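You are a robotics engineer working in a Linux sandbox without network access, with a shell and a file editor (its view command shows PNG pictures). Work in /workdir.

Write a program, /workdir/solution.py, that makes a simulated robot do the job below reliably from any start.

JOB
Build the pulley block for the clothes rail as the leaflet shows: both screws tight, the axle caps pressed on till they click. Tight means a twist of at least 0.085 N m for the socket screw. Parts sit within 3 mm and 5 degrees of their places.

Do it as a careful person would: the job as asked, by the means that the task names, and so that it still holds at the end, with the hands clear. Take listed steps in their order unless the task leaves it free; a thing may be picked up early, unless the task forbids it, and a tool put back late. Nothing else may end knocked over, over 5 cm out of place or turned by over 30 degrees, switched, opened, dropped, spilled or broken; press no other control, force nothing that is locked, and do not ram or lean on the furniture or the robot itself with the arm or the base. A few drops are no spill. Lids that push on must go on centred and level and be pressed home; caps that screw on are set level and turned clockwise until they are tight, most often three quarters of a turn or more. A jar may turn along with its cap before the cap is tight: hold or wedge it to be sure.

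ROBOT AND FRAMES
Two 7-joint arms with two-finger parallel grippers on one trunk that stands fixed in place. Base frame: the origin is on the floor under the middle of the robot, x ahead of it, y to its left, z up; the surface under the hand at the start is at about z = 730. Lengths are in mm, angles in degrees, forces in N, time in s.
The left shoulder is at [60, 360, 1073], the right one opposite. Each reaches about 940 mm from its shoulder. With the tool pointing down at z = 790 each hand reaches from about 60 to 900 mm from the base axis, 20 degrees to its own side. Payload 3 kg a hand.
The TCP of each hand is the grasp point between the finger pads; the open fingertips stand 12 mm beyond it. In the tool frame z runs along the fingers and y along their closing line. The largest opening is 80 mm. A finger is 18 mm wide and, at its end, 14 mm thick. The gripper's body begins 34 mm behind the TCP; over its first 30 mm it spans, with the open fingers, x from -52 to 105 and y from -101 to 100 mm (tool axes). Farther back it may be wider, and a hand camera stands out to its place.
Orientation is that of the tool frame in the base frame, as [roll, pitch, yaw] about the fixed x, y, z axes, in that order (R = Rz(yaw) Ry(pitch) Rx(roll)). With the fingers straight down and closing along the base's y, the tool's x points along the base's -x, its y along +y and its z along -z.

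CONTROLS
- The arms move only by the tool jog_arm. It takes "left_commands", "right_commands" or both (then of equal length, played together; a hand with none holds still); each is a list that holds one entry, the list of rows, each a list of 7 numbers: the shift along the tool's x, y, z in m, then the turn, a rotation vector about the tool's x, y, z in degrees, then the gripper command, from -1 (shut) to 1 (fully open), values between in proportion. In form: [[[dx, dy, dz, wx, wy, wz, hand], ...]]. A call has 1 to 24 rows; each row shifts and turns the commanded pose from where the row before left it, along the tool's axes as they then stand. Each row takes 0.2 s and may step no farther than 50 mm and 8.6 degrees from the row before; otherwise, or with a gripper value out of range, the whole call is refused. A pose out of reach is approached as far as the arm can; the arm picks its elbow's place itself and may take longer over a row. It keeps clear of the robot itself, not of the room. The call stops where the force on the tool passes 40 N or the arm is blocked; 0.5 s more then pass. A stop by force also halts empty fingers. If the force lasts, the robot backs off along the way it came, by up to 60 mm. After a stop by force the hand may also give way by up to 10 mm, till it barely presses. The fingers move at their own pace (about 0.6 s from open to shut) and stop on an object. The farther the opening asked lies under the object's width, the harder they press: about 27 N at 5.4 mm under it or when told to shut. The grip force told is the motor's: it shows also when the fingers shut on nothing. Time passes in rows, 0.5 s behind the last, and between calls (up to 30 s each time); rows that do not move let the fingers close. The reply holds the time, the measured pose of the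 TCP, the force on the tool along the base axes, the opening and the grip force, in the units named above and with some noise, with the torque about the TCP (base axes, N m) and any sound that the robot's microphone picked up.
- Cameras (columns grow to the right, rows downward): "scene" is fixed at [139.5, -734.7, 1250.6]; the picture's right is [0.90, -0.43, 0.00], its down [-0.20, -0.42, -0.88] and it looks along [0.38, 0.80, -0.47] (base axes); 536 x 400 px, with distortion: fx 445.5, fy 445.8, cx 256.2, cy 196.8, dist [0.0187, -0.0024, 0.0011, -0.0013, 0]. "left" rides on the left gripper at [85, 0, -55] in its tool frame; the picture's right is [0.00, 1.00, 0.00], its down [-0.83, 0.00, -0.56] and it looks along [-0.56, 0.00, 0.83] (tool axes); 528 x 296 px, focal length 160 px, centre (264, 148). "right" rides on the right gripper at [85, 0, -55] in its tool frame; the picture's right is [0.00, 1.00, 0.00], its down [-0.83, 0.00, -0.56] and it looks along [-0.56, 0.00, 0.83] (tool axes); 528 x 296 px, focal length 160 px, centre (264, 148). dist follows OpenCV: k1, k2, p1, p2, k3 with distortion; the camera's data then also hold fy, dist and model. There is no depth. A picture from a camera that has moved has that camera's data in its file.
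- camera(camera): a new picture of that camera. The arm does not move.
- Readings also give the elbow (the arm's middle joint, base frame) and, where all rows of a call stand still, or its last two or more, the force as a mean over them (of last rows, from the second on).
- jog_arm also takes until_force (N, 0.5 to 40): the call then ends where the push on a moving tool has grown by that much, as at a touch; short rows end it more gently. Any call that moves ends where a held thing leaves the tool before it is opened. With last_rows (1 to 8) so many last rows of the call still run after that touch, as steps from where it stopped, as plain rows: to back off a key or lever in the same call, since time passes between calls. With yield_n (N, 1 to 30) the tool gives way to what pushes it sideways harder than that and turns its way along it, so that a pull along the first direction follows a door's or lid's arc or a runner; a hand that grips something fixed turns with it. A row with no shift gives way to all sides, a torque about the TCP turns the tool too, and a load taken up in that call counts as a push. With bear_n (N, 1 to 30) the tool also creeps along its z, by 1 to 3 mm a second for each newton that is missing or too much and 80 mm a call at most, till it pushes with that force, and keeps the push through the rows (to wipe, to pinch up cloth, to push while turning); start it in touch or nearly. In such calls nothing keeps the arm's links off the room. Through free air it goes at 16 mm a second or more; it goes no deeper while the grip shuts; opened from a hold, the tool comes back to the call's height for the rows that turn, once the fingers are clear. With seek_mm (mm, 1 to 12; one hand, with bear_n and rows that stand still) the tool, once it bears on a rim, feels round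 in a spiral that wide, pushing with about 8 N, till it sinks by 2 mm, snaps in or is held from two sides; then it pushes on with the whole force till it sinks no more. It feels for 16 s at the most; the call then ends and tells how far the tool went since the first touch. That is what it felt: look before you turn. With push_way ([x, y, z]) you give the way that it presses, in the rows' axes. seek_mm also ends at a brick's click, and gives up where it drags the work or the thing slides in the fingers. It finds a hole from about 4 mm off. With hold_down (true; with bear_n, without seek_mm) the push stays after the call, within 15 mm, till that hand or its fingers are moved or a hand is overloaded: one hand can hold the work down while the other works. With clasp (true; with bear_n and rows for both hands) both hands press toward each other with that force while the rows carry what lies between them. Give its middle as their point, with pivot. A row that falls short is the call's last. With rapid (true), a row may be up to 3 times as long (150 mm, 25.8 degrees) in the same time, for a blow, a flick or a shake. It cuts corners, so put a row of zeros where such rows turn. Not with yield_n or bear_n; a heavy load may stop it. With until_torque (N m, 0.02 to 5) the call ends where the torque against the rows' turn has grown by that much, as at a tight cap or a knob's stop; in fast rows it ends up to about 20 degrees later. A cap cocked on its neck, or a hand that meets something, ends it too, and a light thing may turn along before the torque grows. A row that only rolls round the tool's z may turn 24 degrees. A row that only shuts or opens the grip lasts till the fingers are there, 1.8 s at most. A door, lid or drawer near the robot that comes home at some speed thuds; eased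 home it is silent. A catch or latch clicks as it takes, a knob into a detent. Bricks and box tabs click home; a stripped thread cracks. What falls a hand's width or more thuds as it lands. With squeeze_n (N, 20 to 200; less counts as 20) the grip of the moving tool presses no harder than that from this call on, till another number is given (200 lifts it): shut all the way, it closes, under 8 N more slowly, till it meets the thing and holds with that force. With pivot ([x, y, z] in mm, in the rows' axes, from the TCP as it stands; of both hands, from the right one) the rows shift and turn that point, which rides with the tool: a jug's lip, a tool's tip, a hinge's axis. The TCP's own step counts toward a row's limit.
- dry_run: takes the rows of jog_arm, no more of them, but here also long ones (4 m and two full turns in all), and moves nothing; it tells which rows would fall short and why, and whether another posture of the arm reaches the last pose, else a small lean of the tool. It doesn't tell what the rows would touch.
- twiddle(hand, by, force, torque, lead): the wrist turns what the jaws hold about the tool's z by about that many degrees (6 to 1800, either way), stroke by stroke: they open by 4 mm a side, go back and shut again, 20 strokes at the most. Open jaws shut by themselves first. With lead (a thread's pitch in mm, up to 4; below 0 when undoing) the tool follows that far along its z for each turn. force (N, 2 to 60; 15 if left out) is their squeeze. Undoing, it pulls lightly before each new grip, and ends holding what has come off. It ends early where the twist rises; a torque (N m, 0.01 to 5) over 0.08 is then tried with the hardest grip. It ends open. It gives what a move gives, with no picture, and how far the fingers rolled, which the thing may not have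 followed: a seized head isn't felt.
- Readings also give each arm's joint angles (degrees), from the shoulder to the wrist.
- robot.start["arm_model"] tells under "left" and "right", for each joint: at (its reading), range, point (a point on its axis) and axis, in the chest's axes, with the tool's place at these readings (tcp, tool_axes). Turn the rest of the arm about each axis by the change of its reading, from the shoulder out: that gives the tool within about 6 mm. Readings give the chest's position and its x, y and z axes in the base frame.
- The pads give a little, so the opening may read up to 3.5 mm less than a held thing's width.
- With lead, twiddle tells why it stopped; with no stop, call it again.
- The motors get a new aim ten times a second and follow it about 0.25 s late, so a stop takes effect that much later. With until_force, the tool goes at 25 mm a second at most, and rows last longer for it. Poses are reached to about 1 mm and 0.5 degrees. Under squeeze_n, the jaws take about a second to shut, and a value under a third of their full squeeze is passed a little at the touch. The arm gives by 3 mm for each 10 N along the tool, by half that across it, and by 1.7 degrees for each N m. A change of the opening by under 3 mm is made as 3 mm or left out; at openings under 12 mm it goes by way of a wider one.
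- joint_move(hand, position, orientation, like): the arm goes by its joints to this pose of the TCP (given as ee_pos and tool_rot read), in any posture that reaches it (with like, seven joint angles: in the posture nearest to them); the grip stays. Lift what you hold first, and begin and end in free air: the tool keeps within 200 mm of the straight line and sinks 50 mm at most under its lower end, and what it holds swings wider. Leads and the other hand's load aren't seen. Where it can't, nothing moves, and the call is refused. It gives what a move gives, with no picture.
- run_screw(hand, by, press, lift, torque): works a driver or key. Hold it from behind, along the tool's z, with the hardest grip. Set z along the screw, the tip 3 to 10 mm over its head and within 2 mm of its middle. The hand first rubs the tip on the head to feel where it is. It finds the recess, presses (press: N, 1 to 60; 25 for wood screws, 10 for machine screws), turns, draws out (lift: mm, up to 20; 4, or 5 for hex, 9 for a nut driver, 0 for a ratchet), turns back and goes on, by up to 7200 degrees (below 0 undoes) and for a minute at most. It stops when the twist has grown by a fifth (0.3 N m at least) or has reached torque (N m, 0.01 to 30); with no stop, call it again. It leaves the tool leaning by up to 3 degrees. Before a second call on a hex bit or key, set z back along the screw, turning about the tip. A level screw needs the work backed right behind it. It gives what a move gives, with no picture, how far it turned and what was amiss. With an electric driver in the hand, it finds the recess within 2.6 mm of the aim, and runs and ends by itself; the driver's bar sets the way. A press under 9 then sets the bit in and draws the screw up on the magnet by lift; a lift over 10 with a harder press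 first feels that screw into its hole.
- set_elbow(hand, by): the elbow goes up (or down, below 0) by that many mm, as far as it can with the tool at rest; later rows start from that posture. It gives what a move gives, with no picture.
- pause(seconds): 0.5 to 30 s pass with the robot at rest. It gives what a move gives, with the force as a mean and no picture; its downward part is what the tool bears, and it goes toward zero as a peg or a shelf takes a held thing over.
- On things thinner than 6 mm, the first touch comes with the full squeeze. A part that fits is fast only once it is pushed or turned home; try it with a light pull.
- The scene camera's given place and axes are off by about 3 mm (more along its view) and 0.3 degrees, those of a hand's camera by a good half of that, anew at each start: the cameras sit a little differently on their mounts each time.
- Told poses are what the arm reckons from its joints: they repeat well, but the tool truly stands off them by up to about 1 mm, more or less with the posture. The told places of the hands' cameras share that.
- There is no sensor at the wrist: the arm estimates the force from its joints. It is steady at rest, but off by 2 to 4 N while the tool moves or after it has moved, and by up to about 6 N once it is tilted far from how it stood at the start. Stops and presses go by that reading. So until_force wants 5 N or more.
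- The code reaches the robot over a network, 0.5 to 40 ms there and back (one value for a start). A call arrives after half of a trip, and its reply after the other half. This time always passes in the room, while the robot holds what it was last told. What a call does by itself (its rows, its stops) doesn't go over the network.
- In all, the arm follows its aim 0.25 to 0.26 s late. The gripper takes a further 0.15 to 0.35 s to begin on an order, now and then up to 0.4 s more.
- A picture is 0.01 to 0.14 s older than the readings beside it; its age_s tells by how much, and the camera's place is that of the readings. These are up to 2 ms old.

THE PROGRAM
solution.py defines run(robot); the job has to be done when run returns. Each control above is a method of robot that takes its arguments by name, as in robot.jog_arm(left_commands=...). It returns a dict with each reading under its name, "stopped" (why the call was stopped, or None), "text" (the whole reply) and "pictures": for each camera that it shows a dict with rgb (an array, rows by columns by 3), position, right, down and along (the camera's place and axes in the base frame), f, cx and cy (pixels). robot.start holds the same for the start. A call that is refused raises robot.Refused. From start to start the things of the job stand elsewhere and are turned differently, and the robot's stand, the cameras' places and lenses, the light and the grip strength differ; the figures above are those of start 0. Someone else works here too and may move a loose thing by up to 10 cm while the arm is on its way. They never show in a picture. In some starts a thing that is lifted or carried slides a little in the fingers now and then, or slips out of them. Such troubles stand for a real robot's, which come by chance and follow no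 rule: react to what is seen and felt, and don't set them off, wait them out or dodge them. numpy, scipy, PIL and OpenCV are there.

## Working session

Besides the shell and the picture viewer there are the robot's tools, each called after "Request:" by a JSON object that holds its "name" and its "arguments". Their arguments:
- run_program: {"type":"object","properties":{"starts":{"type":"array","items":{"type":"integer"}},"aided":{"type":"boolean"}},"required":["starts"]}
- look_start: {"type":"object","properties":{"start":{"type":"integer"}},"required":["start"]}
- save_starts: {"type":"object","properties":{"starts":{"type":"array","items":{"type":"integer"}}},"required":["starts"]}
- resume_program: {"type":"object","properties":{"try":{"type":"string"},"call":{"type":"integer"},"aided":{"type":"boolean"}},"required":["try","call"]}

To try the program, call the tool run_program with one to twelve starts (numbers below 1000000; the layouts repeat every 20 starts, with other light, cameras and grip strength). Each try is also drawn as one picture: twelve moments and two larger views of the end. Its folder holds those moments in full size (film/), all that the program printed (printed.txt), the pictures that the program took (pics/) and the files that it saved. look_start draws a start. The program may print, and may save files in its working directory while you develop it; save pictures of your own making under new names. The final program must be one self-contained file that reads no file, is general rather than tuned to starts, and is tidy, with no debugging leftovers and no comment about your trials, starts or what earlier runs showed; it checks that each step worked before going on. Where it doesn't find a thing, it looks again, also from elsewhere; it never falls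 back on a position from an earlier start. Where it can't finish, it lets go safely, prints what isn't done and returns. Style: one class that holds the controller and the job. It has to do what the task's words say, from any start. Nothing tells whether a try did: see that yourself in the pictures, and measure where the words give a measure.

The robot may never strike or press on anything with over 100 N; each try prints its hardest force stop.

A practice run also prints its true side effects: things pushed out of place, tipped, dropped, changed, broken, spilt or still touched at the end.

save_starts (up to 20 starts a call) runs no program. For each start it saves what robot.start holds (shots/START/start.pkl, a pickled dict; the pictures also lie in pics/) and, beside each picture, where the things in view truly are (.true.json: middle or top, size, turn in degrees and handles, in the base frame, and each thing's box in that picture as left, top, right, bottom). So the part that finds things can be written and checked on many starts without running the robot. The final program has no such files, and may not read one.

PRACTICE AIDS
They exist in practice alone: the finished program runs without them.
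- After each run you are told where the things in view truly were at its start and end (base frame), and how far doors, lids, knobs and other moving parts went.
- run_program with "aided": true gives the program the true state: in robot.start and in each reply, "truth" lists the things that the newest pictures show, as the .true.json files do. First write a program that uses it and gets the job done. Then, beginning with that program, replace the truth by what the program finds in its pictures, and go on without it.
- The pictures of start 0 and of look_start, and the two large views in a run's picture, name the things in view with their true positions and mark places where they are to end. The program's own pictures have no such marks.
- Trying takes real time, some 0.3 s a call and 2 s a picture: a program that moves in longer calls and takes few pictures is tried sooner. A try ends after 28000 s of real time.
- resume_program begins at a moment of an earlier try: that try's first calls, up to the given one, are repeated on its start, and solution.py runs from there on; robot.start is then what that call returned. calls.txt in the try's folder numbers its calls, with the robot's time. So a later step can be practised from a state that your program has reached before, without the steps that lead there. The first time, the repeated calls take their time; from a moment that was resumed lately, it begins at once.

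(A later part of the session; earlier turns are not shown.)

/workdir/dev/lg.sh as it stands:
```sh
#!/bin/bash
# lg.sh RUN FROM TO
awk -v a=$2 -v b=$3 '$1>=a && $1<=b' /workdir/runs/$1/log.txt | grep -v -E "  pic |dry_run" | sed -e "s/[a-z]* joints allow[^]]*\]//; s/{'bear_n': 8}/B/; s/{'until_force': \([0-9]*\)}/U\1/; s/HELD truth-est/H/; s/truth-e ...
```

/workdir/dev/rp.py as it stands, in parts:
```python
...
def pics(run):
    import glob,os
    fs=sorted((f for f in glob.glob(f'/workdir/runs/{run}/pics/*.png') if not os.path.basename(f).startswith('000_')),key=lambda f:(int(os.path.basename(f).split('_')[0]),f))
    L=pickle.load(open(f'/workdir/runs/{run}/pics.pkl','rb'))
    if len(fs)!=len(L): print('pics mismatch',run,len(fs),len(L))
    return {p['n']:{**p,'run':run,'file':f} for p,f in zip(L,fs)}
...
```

Request:
{"name": "run_program", "arguments": {"starts": [156,157,158,159,160,161,162,163,164,165,166,167], "aided": true}}

```text
start 156: the program ran to its end; ended at 879 s after 494 calls; force stops 0; side effects: none; picture: runs/025_start156/film.png
truly, at the start (base frame, mm): upper cheek middle [573.0, -49.0, 758.0], turned -90.0 degrees; axle middle [395.0, 115.0, 769.0], turned -90.0 degrees; flanged bush middle [294.0, -57.0, 751.0], turned -65.0 degrees; large sheave middle [580.0, 257.0, 744.0], turned 126.0 degrees; axle middle [450.0, 115.0, 769.0], turned -90.0 degrees; flanged bush middle [331.0, 106.0, 751.0], turned -30.0 degrees; small sheave middle [565.0, 179.0, 749.0], turned -124.0 degrees; hanging eye middle [335.0, 181.0, 753.0], turned -5.0 degrees; spacer middle [435.0, 262.0, 740.0], turned -3.0 degrees; axle cap middle [372.0, -185.0, 748.0], turned -47.0 degrees; socket screw middle [445.0, -215.0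, 769.0], turned -90.0 degrees; axle cap middle [393.0, -146.0, 748.0], turned -122.0 degrees; socket screw middle [495.0, -215.0, 769.0], turned -90.0 degrees; hex screwdriver middle [540.0, -305.0, 815.0], turned -90.0 degrees; pulley leaflet middle [776.0, -161.0, 863.0], turned -83.0 degrees; lower cheek middle [475.0, -49.0, 748.0], turned -90.0 degrees
truly, at the end (base frame, mm): upper cheek middle [475.0, -48.0, 778.0], turned -89.0 degrees; axle middle [475.0, -76.0, 769.0], turned -80.0 degrees; flanged bush middle [475.0, -26.0, 763.0], turned -64.0 degrees; large sheave middle [475.0, -26.0, 763.0], turned -12.0 degrees; axle middle [475.0, -26.0, 769.0], turned -86.0 degrees; flanged bush middle [475.0, -76.0, 763.0], turned -26.0 degrees; small sheave middle [476.0, -76.0, 763.0], turned -121.0 degrees; hanging eye middle [474.0, 35.0, 761.0], turned -89.0 degrees; spacer middle [475.0, -117.0, 761.0], turned -101.0 degrees; axle cap middle [475.0, -26.0, 791.0], turned -48.0 degrees; socket screw middle [475.0, -116.0, 767.0], turned 81.0 degrees; axle cap middle [475.0, -76.0, 791.0], turned -132.0 degrees; socket screw middle [474.0, 20.0, 767.0], turned 81.0 degrees; hex screwdriver middle [540.0, -307.0, 815.0], turned -90.0 degrees
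Trying to tighten a screw: the driver missed the socket
Trying to tighten a screw: the driver missed the socket
The pulley block is built.

start 157: the program ran to its end; ended at 790 s after 451 calls; force stops 0; side effects: none; picture: runs/025_start157/film.png
truly, at the start (base frame, mm): upper cheek middle [573.0, -49.0, 758.0], turned -90.0 degrees; axle middle [395.0, 115.0, 769.0], turned -90.0 degrees; flanged bush middle [338.0, 37.0, 751.0], turned 24.0 degrees; large sheave middle [578.0, 256.0, 745.0], turned 159.0 degrees; axle middle [450.0, 115.0, 769.0], turned -90.0 degrees; flanged bush middle [473.0, 263.0, 739.0], turned -143.0 degrees; small sheave middle [580.0, -212.0, 749.0], turned 102.0 degrees; hanging eye middle [278.0, -14.0, 753.0], turned -92.0 degrees; spacer middle [425.0, -169.0, 753.0], turned 39.0 degrees; axle cap middle [333.0, -43.0, 748.0], turned -73.0 degrees; socket screw middle [445.0, -215.0, 769.0], turned -90.0 degrees; axle cap middle [336.0, -224.0, 748.0], turned -44.0 degrees; socket screw middle [495.0, -215.0, 769.0], turned -90.0 degrees; hex screwdriver middle [540.0, -305.0, 815.0], turned -90.0 degrees; pulley leaflet middle [772.0, -135.0, 863.0], turned -98.0 degrees; lower cheek middle [475.0, -49.0, 748.0], turned -90.0 degrees
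truly, at the end (base frame, mm): upper cheek middle [475.0, -50.0, 778.0], turned -90.0 degrees; axle middle [475.0, -77.0, 769.0], turned -88.0 degrees; flanged bush middle [475.0, -27.0, 763.0], turned 22.0 degrees; large sheave middle [475.0, -27.0, 763.0], turned 121.0 degrees; axle middle [475.0, -27.0, 769.0], turned -84.0 degrees; small sheave middle [476.0, -77.0, 763.0], turned 150.0 degrees; hanging eye middle [475.0, 34.0, 761.0], turned -90.0 degrees; spacer middle [475.0, -116.0, 761.0], turned 57.0 degrees; axle cap middle [475.0, -77.0, 791.0], turned -75.0 degrees; socket screw middle [475.0, -117.0, 767.0], turned 82.0 degrees; axle cap middle [475.0, -27.0, 791.0], turned -44.0 degrees; socket screw middle [474.0, 19.0, 767.0], turned 82.0 degrees; hex screwdriver middle [541.0, -306.0, 815.0], turned -90.0 degrees
Trying to fit the hanging eye: the hanging eye is no longer where it was
Trying to fit the upper cheek: the upper cheek slipped from the fingers
The pulley block is built.

start 158: the program ran to its end; ended at 840 s after 462 calls; force stops 0; side effects: none; picture: runs/025_start158/film.png
truly, at the start (base frame, mm): upper cheek middle [673.0, 51.0, 758.0], turned -90.0 degrees; axle middle [495.0, 215.0, 769.0], turned -90.0 degrees; flanged bush middle [529.0, 366.0, 739.0], turned 32.0 degrees; large sheave middle [714.0, 360.0, 744.0], turned -59.0 degrees; axle middle [550.0, 215.0, 769.0], turned -90.0 degrees; flanged bush middle [449.0, 365.0, 739.0], turned 1.0 degrees; small sheave middle [691.0, 260.0, 749.0], turned 72.0 degrees; hanging eye middle [419.0, 109.0, 753.0], turned 123.0 degrees; spacer middle [493.0, -276.0, 741.0], turned 0.0 degrees; axle cap middle [407.0, -19.0, 748.0], turned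 29.0 degrees; socket screw middle [545.0, -115.0, 769.0], turned -90.0 degrees; axle cap middle [495.0, -148.0, 748.0], turned 61.0 degrees; socket screw middle [595.0, -115.0, 769.0], turned -90.0 degrees; hex screwdriver middle [640.0, -205.0, 815.0], turned -90.0 degrees; lower cheek middle [575.0, 51.0, 748.0], turned -90.0 degrees; pulley board middle [545.0, 50.0, 760.0], turned -90.0 degrees
truly, at the end (base frame, mm): upper cheek middle [575.0, 51.0, 778.0], turned -90.0 degrees; axle middle [575.0, 24.0, 769.0], turned -95.0 degrees; large sheave middle [575.0, 74.0, 763.0], turned -78.0 degrees; axle middle [575.0, 74.0, 769.0], turned -89.0 degrees; small sheave middle [575.0, 24.0, 763.0], turned 29.0 degrees; hanging eye middle [576.0, 135.0, 761.0], turned -90.0 degrees; spacer middle [574.0, -16.0, 761.0], turned 11.0 degrees; axle cap middle [575.0, 24.0, 791.0], turned 26.0 degrees; socket screw middle [574.0, -16.0, 767.0], turned 84.0 degrees; axle cap middle [575.0, 74.0, 792.0], turned 60.0 degrees; socket screw middle [576.0, 120.0, 767.0], turned 81.0 degrees; hex screwdriver middle [640.0, -203.0, 815.0], turned -90.0 degrees
Trying to fit the hanging eye: the hanging eye slipped from the fingers
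The pulley block is built.

start 159: the program ran to its end; ended at 1503 s after 859 calls; force stops 0; side effects: pulley cap0 is still touched; picture: runs/025_start159/film.png
truly, at the start (base frame, mm): upper cheek middle [573.0, 51.0, 758.0], turned -90.0 degrees; axle middle [395.0, 215.0, 769.0], turned -90.0 degrees; flanged bush middle [481.0, 251.0, 751.0], turned 18.0 degrees; large sheave middle [562.0, 348.0, 747.0], turned 15.0 degrees; axle middle [450.0, 215.0, 769.0], turned -90.0 degrees; flanged bush middle [294.0, 84.0, 751.0], turned -95.0 degrees; small sheave middle [561.0, 193.0, 749.0], turned 144.0 degrees; hanging eye middle [321.0, 152.0, 753.0], turned 32.0 degrees; spacer middle [447.0, 176.0, 753.0], turned 166.0 degrees; axle cap middle [421.0, 67.0, 748.0], turned 48.0 degrees; socket screw middle [445.0, -115.0, 769.0], turned -90.0 degrees; axle cap middle [327.0, -188.0, 748.0], turned -112.0 degrees; socket screw middle [495.0, -115.0, 769.0], turned -90.0 degrees; hex screwdriver middle [540.0, -205.0, 815.0], turned -90.0 degrees; lower cheek middle [475.0, 51.0, 748.0], turned -90.0 degrees; pulley board middle [445.0, 50.0, 760.0], turned -90.0 degrees
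truly, at the end (base frame, mm): upper cheek middle [475.0, 51.0, 778.0], turned -90.0 degrees; axle middle [475.0, 24.0, 769.0], turned -91.0 degrees; large sheave middle [475.0, 74.0, 763.0], turned -79.0 degrees; small sheave middle [475.0, 24.0, 763.0], turned 139.0 degrees; hanging eye middle [476.0, 135.0, 761.0], turned -90.0 degrees; spacer middle [474.0, -16.0, 761.0], turned 150.0 degrees; socket screw middle [474.0, -16.0, 767.0], turned 67.0 degrees; axle cap middle [475.0, 74.0, 791.0], turned -111.0 degrees; socket screw middle [476.0, 120.0, 767.0], turned 64.0 degrees; lower cheek middle [475.0, 51.0, 748.0], turned -91.0 degrees; pulley board middle [445.0, 50.0, 760.0], turned -90.0 degrees; pulley leaflet middle [763.0, 178.0, 863.0], turned -94.0 degrees; hex screwdriver middle [540.0, -205.0, 815.0], turned -89.0 degrees
Trying to fit the flanged bush: the flanged bush slipped from the fingers
Trying to tighten a screw: the driver missed the socket
Trying to tighten a screw: the driver missed the socket
Trying to tighten a screw: the driver missed the socket
Trying to tighten a screw: the driver missed the socket
Trying to tighten a screw: the driver missed the socket
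Trying to tighten a screw: the driver missed the socket
Trying to set an axle cap on: the axle cap slipped from the fingers
Trying to set an axle cap on: the fingers closed to 0 mm on the axle cap
Trying to set an axle cap on: the hand met something on its way down
Trying to set an axle cap on: the hand met something on its way down
Trying to set an axle cap on: the axle cap does not come to stand upright
t.camera(camera=self.hand)['pictures'][self.hand]
           ~~~~~~~~~~~~~~~~~^^^^^^^^^^^^^^^^^^
  File "solution.py", line 1367, in call
    if S.b.reading['clock'] > LIMIT: raise TimeoutError('dev limit')
                                     ^^^^^^^^^^^^^^^^^^^^^^^^^^^^^^^
TimeoutError: dev limit

start 160: the program ran to its end; ended at 1019 s after 721 calls; force stops 0; side effects: none; picture: runs/025_start160/film.png
truly, at the start (base frame, mm): upper cheek middle [573.0, 1.0, 758.0], turned -90.0 degrees; axle middle [395.0, 165.0, 769.0], turned -90.0 degrees; flanged bush middle [277.0, 128.0, 751.0], turned 54.0 degrees; large sheave middle [606.0, 285.0, 749.0], turned -171.0 degrees; axle middle [450.0, 165.0, 769.0], turned -90.0 degrees; flanged bush middle [376.0, -12.0, 751.0], turned 100.0 degrees; small sheave middle [585.0, 192.0, 749.0], turned 137.0 degrees; hanging eye middle [471.0, 339.0, 741.0], turned -49.0 degrees; spacer middle [364.0, -314.0, 741.0], turned 142.0 degrees; axle cap middle [306.0, -115.0, 748.0], turned -177.0 degrees; socket screw middle [445.0, -165.0, 769.0], turned -90.0 degrees; axle cap middle [483.0, -209.0, 748.0], turned 33.0 degrees; socket screw middle [495.0, -165.0, 769.0], turned -90.0 degrees; hex screwdriver middle [540.0, -255.0, 815.0], turned -90.0 degrees; lower cheek middle [475.0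, 1.0, 748.0], turned -90.0 degrees; pulley leaflet middle [768.0, -40.0, 863.0], turned -86.0 degrees
truly, at the end (base frame, mm): upper cheek middle [474.0, 1.0, 779.0], turned -91.0 degrees; axle middle [474.0, -26.0, 769.0], turned -57.0 degrees; large sheave middle [475.0, 25.0, 763.0], turned 148.0 degrees; axle middle [475.0, 24.0, 769.0], turned -56.0 degrees; flanged bush middle [475.0, 25.0, 763.0], turned 102.0 degrees; small sheave middle [474.0, -25.0, 763.0], turned 146.0 degrees; hanging eye middle [475.0, 85.0, 761.0], turned -90.0 degrees; spacer middle [476.0, -75.0, 763.0], turned 178.0 degrees; axle cap middle [306.0, -115.0, 748.0], turned -177.0 degrees; socket screw middle [446.0, -165.0, 769.0], turned -98.0 degrees; axle cap middle [483.0, -209.0, 748.0], turned 33.0 degrees; socket screw middle [475.0, 70.0, 767.0], turned 144.0 degrees; hex screwdriver middle [540.0, -255.0, 815.0], turned -90.0 degrees
Trying to fit the small sheave: the small sheave slipped from the fingers
Trying to insert a screw: the socket screw does not go into its seat
Trying to insert a screw: the socket screw does not go into its seat
Trying to insert a screw: the socket screw does not go into its seat
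Trying to insert a screw: the socket screw does not go into its seat
Trying to insert a screw: the socket screw does not go into its seat
Trying to insert a screw: the socket screw does not go into its seat
Trying to insert a screw: the socket screw does not go into its seat
Not done: insert a screw; run a screw in; tighten a screw; tighten a screw; put the screwdriver back; set an axle cap on; press an axle cap home; set an axle cap on; press an axle cap home

start 161: the program ran to its end; ended at 847 s after 494 calls; force stops 0; side effects: none; picture: runs/025_start161/film.png
truly, at the start (base frame, mm): upper cheek middle [573.0, 1.0, 758.0], turned -90.0 degrees; axle middle [395.0, 165.0, 769.0], turned -90.0 degrees; flanged bush middle [376.0, 312.0, 739.0], turned 107.0 degrees; large sheave middle [607.0, 289.0, 749.0], turned -106.0 degrees; axle middle [450.0, 165.0, 769.0], turned -90.0 degrees; flanged bush middle [302.0, 29.0, 751.0], turned -95.0 degrees; small sheave middle [524.0, 324.0, 737.0], turned -62.0 degrees; hanging eye middle [303.0, 122.0, 753.0], turned -144.0 degrees; spacer middle [305.0, -99.0, 753.0], turned 123.0 degrees; axle cap middle [381.0, -210.0, 748.0], turned 69.0 degrees; socket screw middle [445.0, -165.0, 769.0], turned -90.0 degrees; axle cap middle [461.0, -346.0, 736.0], turned -120.0 degrees; socket screw middle [495.0, -165.0, 769.0], turned -90.0 degrees; hex screwdriver middle [540.0, -255.0, 815.0], turned -90.0 degrees; lower cheek middle [475.0, 1.0, 748.0], turned -90.0 degrees; pulley board middle [445.0, 0.0, 760.0], turned -90.0 degrees
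truly, at the end (base frame, mm): upper cheek middle [475.0, 1.0, 778.0], turned -90.0 degrees; axle middle [475.0, -26.0, 769.0], turned -83.0 degrees; large sheave middle [475.0, 25.0, 763.0], turned -136.0 degrees; axle middle [475.0, 24.0, 769.0], turned -88.0 degrees; flanged bush middle [475.0, 24.0, 763.0], turned -95.0 degrees; small sheave middle [475.0, -25.0, 763.0], turned -60.0 degrees; hanging eye middle [476.0, 86.0, 761.0], turned -91.0 degrees; spacer middle [474.0, -66.0, 761.0], turned 132.0 degrees; axle cap middle [475.0, -26.0, 791.0], turned 68.0 degrees; axle cap middle [475.0, 24.0, 791.0], turned -112.0 degrees; socket screw middle [476.0, 70.0, 767.0], turned 84.0 degrees; hex screwdriver middle [539.0, -254.0, 815.0], turned -90.0 degrees
Trying to fit the flanged bush: the flanged bush slipped from the fingers
Trying to tighten a screw: the driver missed the socket
Trying to tighten a screw: the driver missed the socket
The pulley block is built.

start 162: the program ran to its end; ended at 399 s after 233 calls; force stops 0; side effects: none; picture: runs/025_start162/film.png
truly, at the start (base frame, mm): upper cheek middle [573.0, -49.0, 758.0], turned -90.0 degrees; axle middle [395.0, 115.0, 769.0], turned -90.0 degrees; flanged bush middle [274.0, 46.0, 751.0], turned -74.0 degrees; large sheave middle [568.0, 109.0, 749.0], turned 171.0 degrees; axle middle [450.0, 115.0, 769.0], turned -90.0 degrees; flanged bush middle [417.0, 182.0, 751.0], turned 142.0 degrees; small sheave middle [610.0, 182.0, 749.0], turned 125.0 degrees; hanging eye middle [297.0, -100.0, 753.0], turned 65.0 degrees; spacer middle [307.0, -291.0, 753.0], turned 124.0 degrees; axle cap middle [379.0, -403.0, 736.0], turned 23.0 degrees; socket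 screw middle [445.0, -215.0, 769.0], turned -90.0 degrees; axle cap middle [444.0, -391.0, 736.0], turned -114.0 degrees; socket screw middle [495.0, -215.0, 769.0], turned -90.0 degrees; hex screwdriver middle [540.0, -305.0, 815.0], turned -90.0 degrees; pulley leaflet middle [780.0, -155.0, 863.0], turned -86.0 degrees; lower cheek middle [475.0, -49.0, 748.0], turned -90.0 degrees
truly, at the end (base frame, mm): upper cheek middle [573.0, -49.0, 758.0], turned -90.0 degrees; axle middle [476.0, -76.0, 769.0], turned -91.0 degrees; large sheave middle [476.0, -26.0, 763.0], turned 175.0 degrees; axle middle [476.0, -26.0, 769.0], turned -89.0 degrees; flanged bush middle [476.0, -77.0, 763.0], turned 142.0 degrees; small sheave middle [475.0, -77.0, 763.0], turned 64.0 degrees; hanging eye middle [476.0, 35.0, 761.0], turned -90.0 degrees; spacer middle [307.0, -291.0, 753.0], turned 124.0 degrees; axle cap middle [379.0, -403.0, 736.0], turned 23.0 degrees; socket screw middle [445.0, -215.0, 769.0], turned -90.0 degrees; axle cap middle [444.0, -391.0, 736.0], turned -114.0 degrees; socket screw middle [495.0, -215.0, 769.0], turned -90.0 degrees; hex screwdriver middle [540.0, -305.0, 815.0], turned -90.0 degrees
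Trying to fit the spacer: the left hand did not get through
Trying to fit the spacer: the left hand did not get through
Trying to fit the spacer: the left hand did not get through
Trying to fit the spacer: the left hand did not get through
Trying to fit the spacer: the left hand did not get through
Trying to fit the spacer: the left hand did not get through
Trying to fit the spacer: the left hand did not get through
Not done: fit the spacer; fit the upper cheek; insert a screw; run a screw in; insert a screw; run a screw in; tighten a screw; tighten a screw; put the screwdriver back; set an axle cap on; press an axle cap home; set an axle cap on; press an axle cap home

start 163: the program ran to its end; ended at 855 s after 503 calls; force stops 0; side effects: none; picture: runs/025_start163/film.png
truly, at the start (base frame, mm): upper cheek middle [573.0, 51.0, 758.0], turned -90.0 degrees; axle middle [395.0, 215.0, 769.0], turned -90.0 degrees; flanged bush middle [452.0, 392.0, 739.0], turned -77.0 degrees; large sheave middle [512.0, 306.0, 749.0], turned -34.0 degrees; axle middle [450.0, 215.0, 769.0], turned -90.0 degrees; flanged bush middle [296.0, 228.0, 751.0], turned 62.0 degrees; small sheave middle [593.0, 310.0, 749.0], turned -176.0 degrees; hanging eye middle [318.0, -23.0, 753.0], turned -77.0 degrees; spacer middle [352.0, -117.0, 753.0], turned 75.0 degrees; axle cap middle [491.0, -159.0, 748.0], turned -12.0 degrees; socket screw middle [445.0, -115.0, 769.0], turned -90.0 degrees; axle cap middle [308.0, -237.0, 748.0], turned -119.0 degrees; socket screw middle [495.0, -115.0, 769.0], turned -90.0 degrees; hex screwdriver middle [540.0, -205.0, 815.0], turned -90.0 degrees; lower cheek middle [475.0, 51.0, 748.0], turned -90.0 degrees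; pulley board middle [445.0, 50.0, 760.0], turned -90.0 degrees
truly, at the end (base frame, mm): upper cheek middle [475.0, 51.0, 778.0], turned -89.0 degrees; large sheave middle [475.0, 75.0, 763.0], turned -50.0 degrees; spacer middle [474.0, -15.0, 761.0], turned 64.0 degrees; axle cap middle [475.0, 74.0, 791.0], turned -12.0 degrees; socket screw middle [474.0, -16.0, 767.0], turned 114.0 degrees; axle cap middle [475.0, 24.0, 791.0], turned -103.0 degrees; socket screw middle [475.0, 120.0, 767.0], turned 100.0 degrees; hex screwdriver middle [540.0, -205.0, 815.0], turned -90.0 degrees
Trying to insert a screw: the socket screw does not go into its seat
The pulley block is built.

start 164: the program ran to its end; ended at 871 s after 492 calls; force stops 0; side effects: none; picture: runs/025_start164/film.png
truly, at the start (base frame, mm): upper cheek middle [673.0, -99.0, 758.0], turned -90.0 degrees; axle middle [495.0, 65.0, 769.0], turned -90.0 degrees; flanged bush middle [424.0, 128.0, 751.0], turned 23.0 degrees; large sheave middle [598.0, 224.0, 737.0], turned -99.0 degrees; axle middle [550.0, 65.0, 769.0], turned -90.0 degrees; flanged bush middle [372.0, -65.0, 751.0], turned 38.0 degrees; small sheave middle [660.0, 33.0, 749.0], turned -130.0 degrees; hanging eye middle [452.0, -94.0, 753.0], turned 34.0 degrees; spacer middle [539.0, 213.0, 740.0], turned 0.0 degrees; axle cap middle [426.0, -318.0, 748.0], turned -143.0 degrees; socket screw middle [545.0, -265.0, 769.0], turned -90.0 degrees; axle cap middle [431.0, -236.0, 748.0], turned 12.0 degrees; socket screw middle [595.0, -265.0, 769.0], turned -90.0 degrees; hex screwdriver middle [640.0, -355.0, 815.0], turned -90.0 degrees; lower cheek middle [575.0, -99.0, 748.0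], turned -90.0 degrees; pulley board middle [545.0, -100.0, 760.0], turned -90.0 degrees
truly, at the end (base frame, mm): upper cheek middle [576.0, -99.0, 778.0], turned -91.0 degrees; axle middle [575.0, -126.0, 769.0], turned -88.0 degrees; flanged bush middle [575.0, -126.0, 763.0], turned 24.0 degrees; large sheave middle [576.0, -76.0, 763.0], turned -83.0 degrees; axle middle [576.0, -76.0, 769.0], turned -92.0 degrees; flanged bush middle [576.0, -76.0, 763.0], turned 37.0 degrees; small sheave middle [575.0, -125.0, 763.0], turned -128.0 degrees; hanging eye middle [576.0, -15.0, 761.0], turned -91.0 degrees; spacer middle [574.0, -165.0, 761.0], turned 133.0 degrees; axle cap middle [576.0, -76.0, 791.0], turned -144.0 degrees; socket screw middle [574.0, -166.0, 767.0], turned 61.0 degrees; axle cap middle [575.0, -126.0, 791.0], turned 10.0 degrees; socket screw middle [576.0, -30.0, 767.0], turned 72.0 degrees; hex screwdriver middle [640.0, -356.0, 815.0], turned -88.0 degrees
Trying to fit the spacer: the spacer does not go into its seat
Trying to tighten a screw: the driver missed the socket
The pulley block is built.

start 165: the program ran to its end; ended at 918 s after 521 calls; force stops 0; side effects: none; picture: runs/025_start165/film.png
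truly, at the start (base frame, mm): upper cheek middle [723.0, 51.0, 758.0], turned -90.0 degrees; axle middle [545.0, 215.0, 769.0], turned -90.0 degrees; flanged bush middle [441.0, 158.0, 751.0], turned -95.0 degrees; large sheave middle [697.0, 346.0, 747.0], turned 101.0 degrees; axle middle [600.0, 215.0, 769.0], turned -90.0 degrees; flanged bush middle [501.0, 369.0, 739.0], turned 2.0 degrees; small sheave middle [738.0, 181.0, 749.0], turned -108.0 degrees; hanging eye middle [607.0, -208.0, 753.0], turned 155.0 degrees; spacer middle [453.0, 286.0, 753.0], turned 47.0 degrees; axle cap middle [489.0, -233.0, 748.0], turned -86.0 degrees; socket screw middle [595.0, -115.0, 769.0], turned -90.0 degrees; axle cap middle [433.0, -18.0, 748.0], turned 48.0 degrees; socket screw middle [645.0, -115.0, 769.0], turned -90.0 degrees; hex screwdriver middle [690.0, -205.0, 815.0], turned -90.0 degrees; lower cheek middle [625.0, 51.0, 748.0], turned -90.0 degrees; pulley board middle [595.0, 50.0, 760.0], turned -90.0 degrees
truly, at the end (base frame, mm): upper cheek middle [625.0, 52.0, 778.0], turned -90.0 degrees; axle middle [625.0, 25.0, 769.0], turned -85.0 degrees; large sheave middle [626.0, 75.0, 763.0], turned 28.0 degrees; axle middle [625.0, 75.0, 769.0], turned -89.0 degrees; small sheave middle [625.0, 25.0, 763.0], turned -63.0 degrees; hanging eye middle [626.0, 136.0, 761.0], turned -90.0 degrees; spacer middle [625.0, -15.0, 761.0], turned 47.0 degrees; axle cap middle [625.0, 75.0, 791.0], turned -87.0 degrees; socket screw middle [624.0, -15.0, 767.0], turned 63.0 degrees; axle cap middle [625.0, 25.0, 791.0], turned 48.0 degrees; socket screw middle [626.0, 121.0, 767.0], turned 79.0 degrees
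Trying to tighten a screw: the driver missed the socket
Trying to tighten a screw: the driver missed the socket
Trying to tighten a screw: the driver missed the socket
Trying to tighten a screw: the driver missed the socket
The pulley block is built.

start 166: the program ran to its end; ended at 812 s after 463 calls; force stops 0; side effects: none; picture: runs/025_start166/film.png
truly, at the start (base frame, mm): upper cheek middle [623.0, 1.0, 758.0], turned -90.0 degrees; axle middle [445.0, 165.0, 769.0], turned -90.0 degrees; flanged bush middle [451.0, 84.0, 751.0], turned -167.0 degrees; large sheave middle [576.0, 271.0, 749.0], turned 47.0 degrees; axle middle [500.0, 165.0, 769.0], turned -90.0 degrees; flanged bush middle [462.0, 263.0, 751.0], turned -100.0 degrees; small sheave middle [666.0, 297.0, 747.0], turned 106.0 degrees; hanging eye middle [372.0, 62.0, 753.0], turned 139.0 degrees; spacer middle [332.0, -218.0, 753.0], turned 157.0 degrees; axle cap middle [400.0, -217.0, 748.0], turned 50.0 degrees; socket screw middle [495.0, -165.0, 769.0], turned -90.0 degrees; axle cap middle [352.0, -65.0, 748.0], turned -16.0 degrees; socket screw middle [545.0, -165.0, 769.0], turned -90.0 degrees; hex screwdriver middle [590.0, -255.0, 815.0], turned -90.0 degrees; lower cheek middle [525.0, 1.0, 748.0], turned -90.0 degrees; pulley board middle [495.0, 0.0, 760.0], turned -90.0 degrees
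truly, at the end (base frame, mm): upper cheek middle [525.0, 1.0, 778.0], turned -91.0 degrees; axle middle [525.0, -26.0, 769.0], turned -89.0 degrees; flanged bush middle [525.0, 24.0, 763.0], turned -167.0 degrees; large sheave middle [525.0, 25.0, 763.0], turned 32.0 degrees; axle middle [525.0, 24.0, 769.0], turned -88.0 degrees; flanged bush middle [525.0, -26.0, 763.0], turned -114.0 degrees; small sheave middle [524.0, -26.0, 763.0], turned 88.0 degrees; hanging eye middle [526.0, 86.0, 761.0], turned -91.0 degrees; spacer middle [525.0, -66.0, 761.0], turned 173.0 degrees; axle cap middle [525.0, 24.0, 792.0], turned 50.0 degrees; socket screw middle [524.0, -66.0, 767.0], turned 71.0 degrees; axle cap middle [525.0, -26.0, 791.0], turned -16.0 degrees; socket screw middle [526.0, 70.0, 767.0], turned 69.0 degrees; hex screwdriver middle [591.0, -257.0, 815.0], turned -90.0 degrees
Trying to tighten a screw: the hex screwdriver slipped from the fingers
Trying to tighten a screw: the driver missed the socket
The pulley block is built.

start 167: the program ran to its end; ended at 353 s after 213 calls; force stops 0; side effects: none; picture: runs/025_start167/film.png
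truly, at the start (base frame, mm): upper cheek middle [623.0, -49.0, 758.0], turned -90.0 degrees; axle middle [445.0, 115.0, 769.0], turned -90.0 degrees; flanged bush middle [358.0, 173.0, 751.0], turned 95.0 degrees; large sheave middle [587.0, 283.0, 737.0], turned 52.0 degrees; axle middle [500.0, 115.0, 769.0], turned -90.0 degrees; flanged bush middle [349.0, 93.0, 751.0], turned 91.0 degrees; small sheave middle [552.0, 115.0, 749.0], turned 18.0 degrees; hanging eye middle [387.0, 274.0, 741.0], turned 53.0 degrees; spacer middle [537.0, -282.0, 753.0], turned -38.0 degrees; axle cap middle [458.0, -120.0, 748.0], turned -139.0 degrees; socket screw middle [495.0, -215.0, 769.0], turned -90.0 degrees; axle cap middle [410.0, -155.0, 748.0], turned 44.0 degrees; socket screw middle [545.0, -215.0, 769.0], turned -90.0 degrees; hex screwdriver middle [590.0, -305.0, 815.0], turned -90.0 degrees; pulley leaflet middle [828.0, -156.0, 863.0], turned -95.0 degrees; lower cheek middle [525.0, -49.0, 748.0], turned -90.0 degrees
truly, at the end (base frame, mm): upper cheek middle [623.0, -49.0, 758.0], turned -90.0 degrees; axle middle [525.0, -75.0, 769.0], turned -89.0 degrees; large sheave middle [526.0, -26.0, 763.0], turned 52.0 degrees; axle middle [525.0, -25.0, 769.0], turned -89.0 degrees; flanged bush middle [525.0, -26.0, 763.0], turned 91.0 degrees; small sheave middle [525.0, -76.0, 763.0], turned -27.0 degrees; hanging eye middle [525.0, 36.0, 761.0], turned -91.0 degrees; spacer middle [537.0, -282.0, 753.0], turned -38.0 degrees; axle cap middle [458.0, -120.0, 748.0], turned -139.0 degrees; socket screw middle [495.0, -215.0, 769.0], turned -90.0 degrees; axle cap middle [410.0, -155.0, 748.0], turned 44.0 degrees; socket screw middle [545.0, -215.0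, 769.0], turned -90.0 degrees; hex screwdriver middle [590.0, -305.0, 815.0], turned -90.0 degrees
Trying to fit the spacer: the hand finds no room at the spacer
Trying to fit the spacer: the hand finds no room at the spacer
Trying to fit the spacer: the hand finds no room at the spacer
Trying to fit the spacer: the hand finds no room at the spacer
Trying to fit the spacer: the hand finds no room at the spacer
Trying to fit the spacer: the hand finds no room at the spacer
Trying to fit the spacer: the hand finds no room at the spacer
Not done: fit the spacer; fit the upper cheek; insert a screw; run a screw in; insert a screw; run a screw in; tighten a screw; tighten a screw; put the screwdriver back; set an axle cap on; press an axle cap home; set an axle cap on; press an axle cap home
```

```bash
cd /workdir/dev; for s in 162 167; do echo == $s; n=$(grep -E "FIT .* spacer" ../runs/025_start$s/log.txt | head -1 | awk '{print $1}'); ./lg.sh 025_start$s $n $((n+12)) 210 | head -22; done
```

```text
== 162
 200 329.3 confirm 1 hanging eye [475.8 35.5 761.5] moved [0.7 -0. 0.5] share 0.69 merit 6.8 T [0.2 -0.5 -0.5] tilt 0 yaw -90
 200 329.3 FIT right spacer (0, -65, 761)
 200 329.3 FIND right spacer
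 201 330.1 r 1 [475. 19.5 814.8] [90. -0.5 0. ] F [0.1, -0.5, 0.0] w 39.8 
 202 334.5 r 19 [329.9 -449.1 1002.2] [0.1 0.2 -0.3] F [0.1, -1.1, 0.2] w 39.8 
 203 339.8 l 24 [340. -291.1 812.1] [-23.5 0.3 -0. ] F [1.3, 0.4, 2.0] w 49.0 
 204 340.5 l 3 [340.2 -303.6 808.8] [-24. 0.2 -0.2] F [0.8, 0.8, 1.9] w 49.0 left hand out of reach, approached as far as the arm can: row 1 (row 1: the arm would meet the other arm; shor
 206 341.3 l 14 [338.4 -304.2 809.3] [-26.2 0.1 -0.2] F [1.3, 0.3, 1.5] w 49.0 left hand out of reach, approached as far as the arm can: row 1 (row 1: the arm would meet the other arm; shor
 207 342.0 l 3 [338.4 -304.1 809.2] [-26.2 0.1 -0.2] F [1.3, 0.3, 1.5] w 49.0 left hand out of reach, approached as far as the arm can: row 1 (row 1: the arm would meet the other arm; shor
 208 342.0 joint_move {'stopped': None, 'clock': 345.0, 'left_ee_pos': [419.9, 220.2, 1049.9], 'left_tool_rot': [179.9, -0.2, 179.8], 'left_contact_force': [-0.9, -0.8, 3.0], 'left_moment': [0.1, -0.11, -0.12],
 208 345.0 SNAG RuntimeError('the left hand did not get through')
 208 345.0 FIT left spacer (0, -65, 761)
 208 345.0 FIND left spacer
 209 349.4 l 21 [338.3 -303.4 817.4] [-38.1 -0.1 0.2] F [-0.2, 0.8, 1.6] w 49.0 left hand out of reach, approached as far as the arm can: row 19 (row 19: the arm would meet the other arm; sh
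 210 350.1 l 3 [338.2 -303.1 820.2] [-38.1 -0.2 0.1] F [0.6, 0.8, 0.7] w 49.0 left hand out of reach, approached as far as the arm can: row 1 (row 1: the arm would meet the other arm; shor
 211 350.1 joint_move {'stopped': None, 'clock': 352.9, 'left_ee_pos': [420.2, 220.2, 1050.3], 'left_tool_rot': [-179.8, 0.3, -179.9], 'left_contact_force': [0.6, -0.7, 3.0], 'left_moment': [0.1, 0.11, -0.04], 
 211 352.9 SNAG RuntimeError('the left hand did not get through')
 211 352.9 FIT left spacer (0, -65, 761)
 211 352.9 FIND left spacer
 212 357.4 l 21 [336. -301.6 811. ] [-24.4 0.5 -0.1] F [1.0, 0.4, 1.6] w 49.0 left hand out of reach, approached as far as the arm can: row 19 (row 19: the arm would meet the other arm; sh
== 167
 177 289.2 confirm 1 hanging eye [523.9 35.3 760.3] moved [0.2 -1.3 -0.7] share 0.74 merit 9.6 T [1.1 0.7 0.7] tilt 0 yaw -91
 177 289.2 FIT left spacer (0, -65, 761)
 177 289.2 FIND left spacer
 178 290.2 l 1 [523.7 20.9 808.2] [-90.2 -0.5 -0.1] F [-1.1, 0.7, -0.6] w 40.0 
 179 294.5 l 19 [330.7 449.1 1002.4] [-0.1 0.1 0.2] F [-0.3, 1.1, 2.0] w 40.0 
 180 298.3 r 16 [541.8 -247.4 796.5] [84.4 0.1 0. ] F [-0.4, 1.2, 0.5] w 80.0 
 182 299.1 r 1 [542. -247.3 800.7] [84.3 0.1 -0.1] F [0.2, -0.2, 0.7] w 80.0 
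 183 302.0 r 12 [506.3 -269.9 847.5] [159.4 0.1 0.3] F [-2.1, 0.6, -1.9] w 80.0 
 184 302.0 recognise 2 spacer [538. -282.5 753. ] moved share 0.67 merit 6.3 [(90, 0.5), (90, 0.4), (90, 0.1)] T [-1. 0.5 -0. ] tilt 0 yaw -38
 184 302.0 TAKE right spacer 
 184 302.0 ways 0 []
 184 302.0 TAKE right spacer 
 184 302.0 ways 0 []
 184 302.0 SWEEP right spacer
 184 302.0 SNAG RuntimeError('the hand finds no room at the spacer')
 184 302.0 FIT right spacer (0, -65, 761)
 184 302.0 FIND right spacer
 185 305.6 r 3 [506.3 -269.9 847.6] [159.4 0.1 0.3] F [-2.3, 0.6, -1.8] w 80.0 
 187 308.6 r 12 [541.8 -247.5 797.7] [84.2 -0.1 0.2] F [-0.7, 0.2, 0.0] w 80.0 
 188 308.6 recognise 2 spacer [537.9 -282.5 752.9] moved share 0.67 merit 6.4 [(90, 0.4), (90, 0.3), (90, 0.1)] T [-0.9 0.5 0.1] tilt 0 yaw -38
 188 308.6 TAKE right spacer 
 188 308.6 ways 0 []
```

```bash
cd /workdir/dev; s=160; n=$(grep -E "FIT .* spacer" ../runs/025_start$s/log.txt | head -1 | awk '{print $1}'); ./lg.sh 025_start$s $((n+6)) $((n+52)) 170 | cut -d' ' -f2,4- | grep -v -E "^[0-9]+ [lr] [0-9] \[" | head -50; cat t_head2.py
```

```text
198 recognise 2 spacer [363.1 -313.2 740.9] moved share 0.74 merit 8.2 [(90, 1.9), (90, 1.5), (90, 1.5)] T [0.9 -0.8 0.1] tilt 0 yaw 142
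198 TAKE right spacer 
201 confirm 1 spacer [363.2 -313. 740.7] moved [0.2 0.3 -0.2] share 0.69 merit 4.8 T [0.8 -1. 0.3] tilt 0 yaw 142
201 confirm 3 spacer [363.1 -313.2 740.8] moved [0.1 0. -0.1] share 0.74 merit 9.7 T [0.9 -0.8 0.2] tilt 0 yaw 142
202 r 9 U7 [363. -314.5 751.7] [90.1 5. 0.1] F [0.0, 1.1, 1.1] w 34.0 
203 ways 154 ('cost 6', ([90., 5., 0.]), ([89.9, 5. , -0. ]), 'lean 0')
203 INSERT right 
203 SIGHT right 
205 r 14 [474.2 -66.3 802.3] [90. 5. 0.1] F [-0.7, -1.0, -0.9] w 19.0 H [-0.2 -1. 0.4] tilt 0 yaw 141 
206 sight spacer tip [-0.4 0.6 -0.1] lean 0.1 share 0.62 T [0.2 -1.6 0.4] tilt 0 yaw 141
206 host [0.1 0.9 0.1]
208 r 11 U6 [474.6 -65.8 771.2] [90.1 5. 0.1] F [0.2, -0.9, 0.6] w 19.0 H [0.8 -1.1 0.5] tilt 0 yaw 141 STOP
209 CHECK_SEATED right spacer (0, -65, 761)
212 confirm 1 spacer [474.2 -64.7 761.1] moved [-0.1 0.8 0.1] share 0.67 merit 4.2 T [0.8 -0.3 -0.1] tilt 0 yaw 141
212 COVER right
212 FIT right upper cheek (0, 0, 778)
212 FIND right upper cheek
216 r 12 [607.5 10.2 848.2] [20.1 0.2 0. ] F [-1.9, 0.1, 0.2] w 29.0 
217 confirm 2 upper cheek [572.6 1.5 757.8] moved [0.2 0.2 -0.2] share 0.65 merit 12.4 T [0.4 -0.5 0.2] tilt 0 yaw -90
217 TAKE right upper cheek 
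219 r 11 [572.5 0.1 786. ] [89.9 0.2 -0.2] F [0.0, 0.3, 0.1] w 66.0 
220 confirm 1 upper cheek [572.6 1.2 758.1] moved [-0. -0.2 0.3] share 0.63 merit 8.2 T [0.4 -0.2 -0.1] tilt 0 yaw -90
220 confirm 3 upper cheek [572.6 1.3 758. ] moved [-0. -0.2 0.2] share 0.64 merit 15.0 T [0.4 -0.3 -0. ] tilt 0 yaw -90
221 r 7 U7 [572.1 -0.5 760.8] [89.8 0.2 -0.2] F [-0.3, -0.1, 1.0] w 66.0 
222 ways 11 ('cost 21', ([89.9, -0. , 0. ]), ([89.9, -0. , 0. ]), 'lean 0')
222 INSERT right 
222 SIGHT right 
225 sight upper cheek tip [-0.4 -0.1 0. ] lean 0.2 share 0.56 T [-0. -0.4 -0. ] tilt 0 yaw -90
225 host [0. 0. 0.]
226 r 12 U6 [475. 0.4 782.9] [89.8 -0.5 0.1] F [0.3, -0.4, 0.6] w 51.5 H [0.4 -1. 0.2] tilt 1 yaw -90 STOP
228 r 2 U9 [474.8 -0.2 782.9] [89.8 0.2 -0.2] F [-0.6, -1.0, 0.9] w 51.5 H [0.6 -0.3 0.2] tilt 1 yaw -90 STOP
229 r 3 {'bear_n': 10, 'seek_mm': 3, 'push_way': [-0.003490651415223732, 0.003490630148980681, 0.9999878153526973]} [474.7 -0.5 780.4] [91.5 1.1 -0.1] F [0.4, -3.5
231 r 1 U9 [475.3 0.7 780.3] [89.5 0.2 -0.1] F [0.8, 2.1, 9.6] w 51.5 H [0. -0.2 0.8] tilt 0 yaw -90 
232 CHECK_SEATED right upper cheek (0, 0, 778)
235 confirm 1 upper cheek [474.3 2. 778.1] moved [-0.1 0.5 0.1] share 0.63 merit 7.6 T [0.7 0. -0.1] tilt 0 yaw -90
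235 FIT right socket screw (0, 71, 772.5)
235 OVERLOOK right socket screw
236 r 19 [461. -28.9 874.9] [-39. 0.3 0.2] F [-0.1, -0.4, -0.6] w 23.5 
238 r 13 [462.4 -66.9 874.7] [41.4 -0. 0.3] F [0.3, -0.5, 0.3] w 23.5 
240 r 13 [500.5 -73.6 874.6] [121.1 -0.2 0.2] F [-0.7, 0.4, -1.4] w 23.5 
242 r 13 [512.8 -35.7 874.4] [201.4 -0.1 -0. ] F [0.4, -1.3, -0.2] w 23.5 
243 FIND right socket screw
from rp import *
import glob,re,os
for d in sorted(glob.glob('../runs/024_*')+glob.glob('../runs/019_start12[23]')):
    run=os.path.basename(d); L=open(d+'/log.txt').read().split('\n'); P=None
    idx=[i for i,l in enumerate(L) if 'TIGHTEN' in l]
    for i in idx:
        seg=[]
        for l in L[i+1:]:
            if 'TIGHTEN' in l or 'RETURN_DRIVER' in l: break
            seg.append(l)
        h=[k for k,l in enumerate(seg) if ' host ' in l]
        if not h: continue
        P=P or pics(run); n=int(seg[h[0]].split()[0]); p=P[n]
        seat=(0,71) if '71' in L[i].split('(')[1][:7] else (0,-65)
        js=[l for l in seg[h[0]:] if 'jog' in l and ('until' in l or 'bear' in l)]
        def vec(l): 
            a=re.findall(r'\[([^]]*)\]',l); return np.array(a[0].split(),float),np.array(a[1].split(),float)
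        T=[tool_pose(vec(l)[0],*vec(l)[1]) for l in js]
        ok=not any('SNAG' in l for l in seg)
        V=view(p); hold=p['held'][1]
        slack=float(re.search(r'slack (\S+)',[l for l in seg if ' tip ' in l][0]).group(1))
        H=fit_tip(V,DRIVER,p['tool'],hold,slack); sw=fit_tip.last[0]
        place=p['frame']@pose((*seat,767)); ter=np.full((1100,1400),TABLE,np.float32); stamp(ter,UPPER_CHEEK,p['frame']@pose(COVER_SEAT))
        hide_body(V.clear,V,DRIVER,p['tool']@H,1)
        fit=settle_on_edges([V],SCREW,place,[1,1,0,0,0,0],ter)
        tip=np.mean([carry(t@H,DRIVER_TIP) for t in T[:4]],0); R=p['tool'][:3,:3]
        z=[t[2,3] for t in T]
        print(run[-3:],seat[1],'OK ' if ok else 'bad','head-nom',((fit.place-place)[:3,3]@R)[:2],'%.2f'%fit.share,'tip-nom',((tip-place[:3,3])@R)[:2],'tip-head',((tip-fit.place[:3,3])@R)[:2],'swing',sw,'z',np.round(np.array(z[:7])-z[0],1))
```

```bash
cd /workdir/dev; for r in 024_start147 019_start127 019_start122; do echo == $r; n=$(grep -E "FIT .* spacer" ../runs/$r/log.txt | head -1 | awk '{print $1}'); ./lg.sh $r $n $((n+30)) 150 | grep -E "ways|DRAG|SET_DOWN|rec|SNAG|reach" | head -8; done; s=160; grep -n -E "spacer" ../runs/025_start$s/log.txt | tail -3 | cut -c1-200;  n=$(grep -E "FIT .* socket screw \(0, -65" ../runs/025_start$s/log.txt | head -1 | awk '{print $1}'); python3 - <<'E'
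from rp import *
P=pics('025_start160'); last=None
for n in sorted(P):
    t=[t for t in P[n]['truth'] if t['name']=='spacer']
    if t and n>200 and (t[0]['centre'],t[0]['tilt'])!=last: last=(t[0]['centre'],t[0]['tilt']); print(n,last)
E
./lg.sh 025_start160 222 231 230 | cut -d' ' -f2,4-
```

```text
== 024_start147
 196 302.7 recognise 2 spacer [538.7 -281.4 752.7] moved share 0.76 merit 7.4 [(90, 0.9), (90, 0.9), (90, 0.5)] T [-1.7 -0.6 0.3] tilt 0 yaw -38
 202 315.2 ways 15 ('cost 41', ([105., 15., 0.]), ([89.9, 15. , -0. ]), 'lean 0')
== 019_start127
 170 271.9 recognise 2 spacer [535.8 -282.3 752.8] moved share 0.74 merit 7.4 [(90, 0.4), (90, 0.2), (90, 0.1)] T [1.2 0.3 0.2] tilt 0 yaw -38
 176 284.7 ways 31 ('cost 41', ([105., 15., 0.]), ([75., 15., -0.]), 'lean 0')
== 019_start122
 222 334.2 recognise 2 spacer [307. -291.6 752.8] moved share 0.67 merit 6.8 [(90, 0.5), (90, 0.4), (90, 0.1)] T [-0. 0.6 0.2] tilt 0 yaw 124
 227 341.0 ways 225 ('cost 1', ([90., -0., 0.]), ([90., -0., 0.]), 'lean 0')
 246 362.3 recognise 2 upper cheek [572.5 -49.1 758. ] moved share 0.49 merit 7.0 [(0, 7.0), (0, 7.0), (0, 7.0)] T [0.5 0.1 0. ] tilt 0 yaw -90
369: 206  334.1     sight spacer tip [-0.4  0.6 -0.1] lean 0.1 share 0.62 truth-est [ 0.2 -1.6  0.4] tilt 0 yaw 141
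374: 209  339.3 CHECK_SEATED right spacer (0, -65, 761)
378: 212  341.3     confirm 1 spacer [474.2 -64.7 761.1] moved [-0.1  0.8  0.1] lean 0 share 0.67 merit 4.2  truth-est [ 0.8 -0.3 -0.1] tilt 0 yaw 141 0.0s
201 ([364.0, -314.0, 741.0], 0)
206 ([474.0, -66.0, 792.0], 0)
212 ([475.0, -65.0, 761.0], 0)
235 ([475.0, -66.0, 761.0], 0)
265 ([477.0, -77.0, 764.0], 90)
284 ([475.0, -76.0, 763.0], 90)
345 ([476.0, -77.0, 763.0], 90)
469 ([477.0, -76.0, 763.0], 90)
529 ([476.0, -76.0, 763.0], 90)
590 ([476.0, -75.0, 763.0], 90)
652 ([477.0, -75.0, 763.0], 89)
714 ([476.0, -75.0, 763.0], 89)
222 r 2 [572.2 -0.3 760.9] [89.9 0.1 -0. ] F [-0.4, 0.1, 0.0] w 51.5 
222 ways 11 ('cost 21', ([89.9, -0. , 0. ]), ([89.9, -0. , 0. ]), 'lean 0')
222 INSERT right 
222 SIGHT right 
223 r 2 [572.5 -0.8 792.6] [89.8 0.2 0.1] F [-0.3, -0.6, -2.5] w 51.5 H [-0.5 -0.8 0.5] tilt 0 yaw -90 
224 r 7 [474.4 -0.2 814.1] [89.9 -0.1 0.1] F [1.5, -0.4, -1.6] w 51.5 H [-0.4 -0.4 -0. ] tilt 0 yaw -90 
225 sight upper cheek tip [-0.4 -0.1 0. ] lean 0.2 share 0.56 T [-0. -0.4 -0. ] tilt 0 yaw -90
225 host [0. 0. 0.]
226 r 12 U6 [475. 0.4 782.9] [89.8 -0.5 0.1] F [0.3, -0.4, 0.6] w 51.5 H [0.4 -1. 0.2] tilt 1 yaw -90 STOP
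227 r 1 [475.1 -0.3 784. ] [89.8 0.2 -0.3] F [0.3, -1.3, 2.2] w 51.5 H [0.2 -0.2 0.1] tilt 1 yaw -90 
228 r 2 U9 [474.8 -0.2 782.9] [89.8 0.2 -0.2] F [-0.6, -1.0, 0.9] w 51.5 H [0.6 -0.3 0.2] tilt 1 yaw -90 STOP
229 r 3 {'bear_n': 10, 'seek_mm': 3, 'push_way': [-0.003490651415223732, 0.003490630148980681, 0.9999878153526973]} [474.7 -0.5 780.4] [91.5 1.1 -0.1] F [0.4, -3.5, 8.9] w 51.5 H [0.7 0. 0.7] tilt 0 yaw -88 the right tool w
230 r 1 [475.2 0.7 780.4] [89.6 0.4 -0.3] F [0.6, 0.3, 7.1] w 51.5 H [0.1 -0.2 0.7] tilt 0 yaw -90 
231 r 1 U9 [475.3 0.7 780.3] [89.5 0.2 -0.1] F [0.8, 2.1, 9.6] w 51.5 H [0. -0.2 0.8] tilt 0 yaw -90 
```

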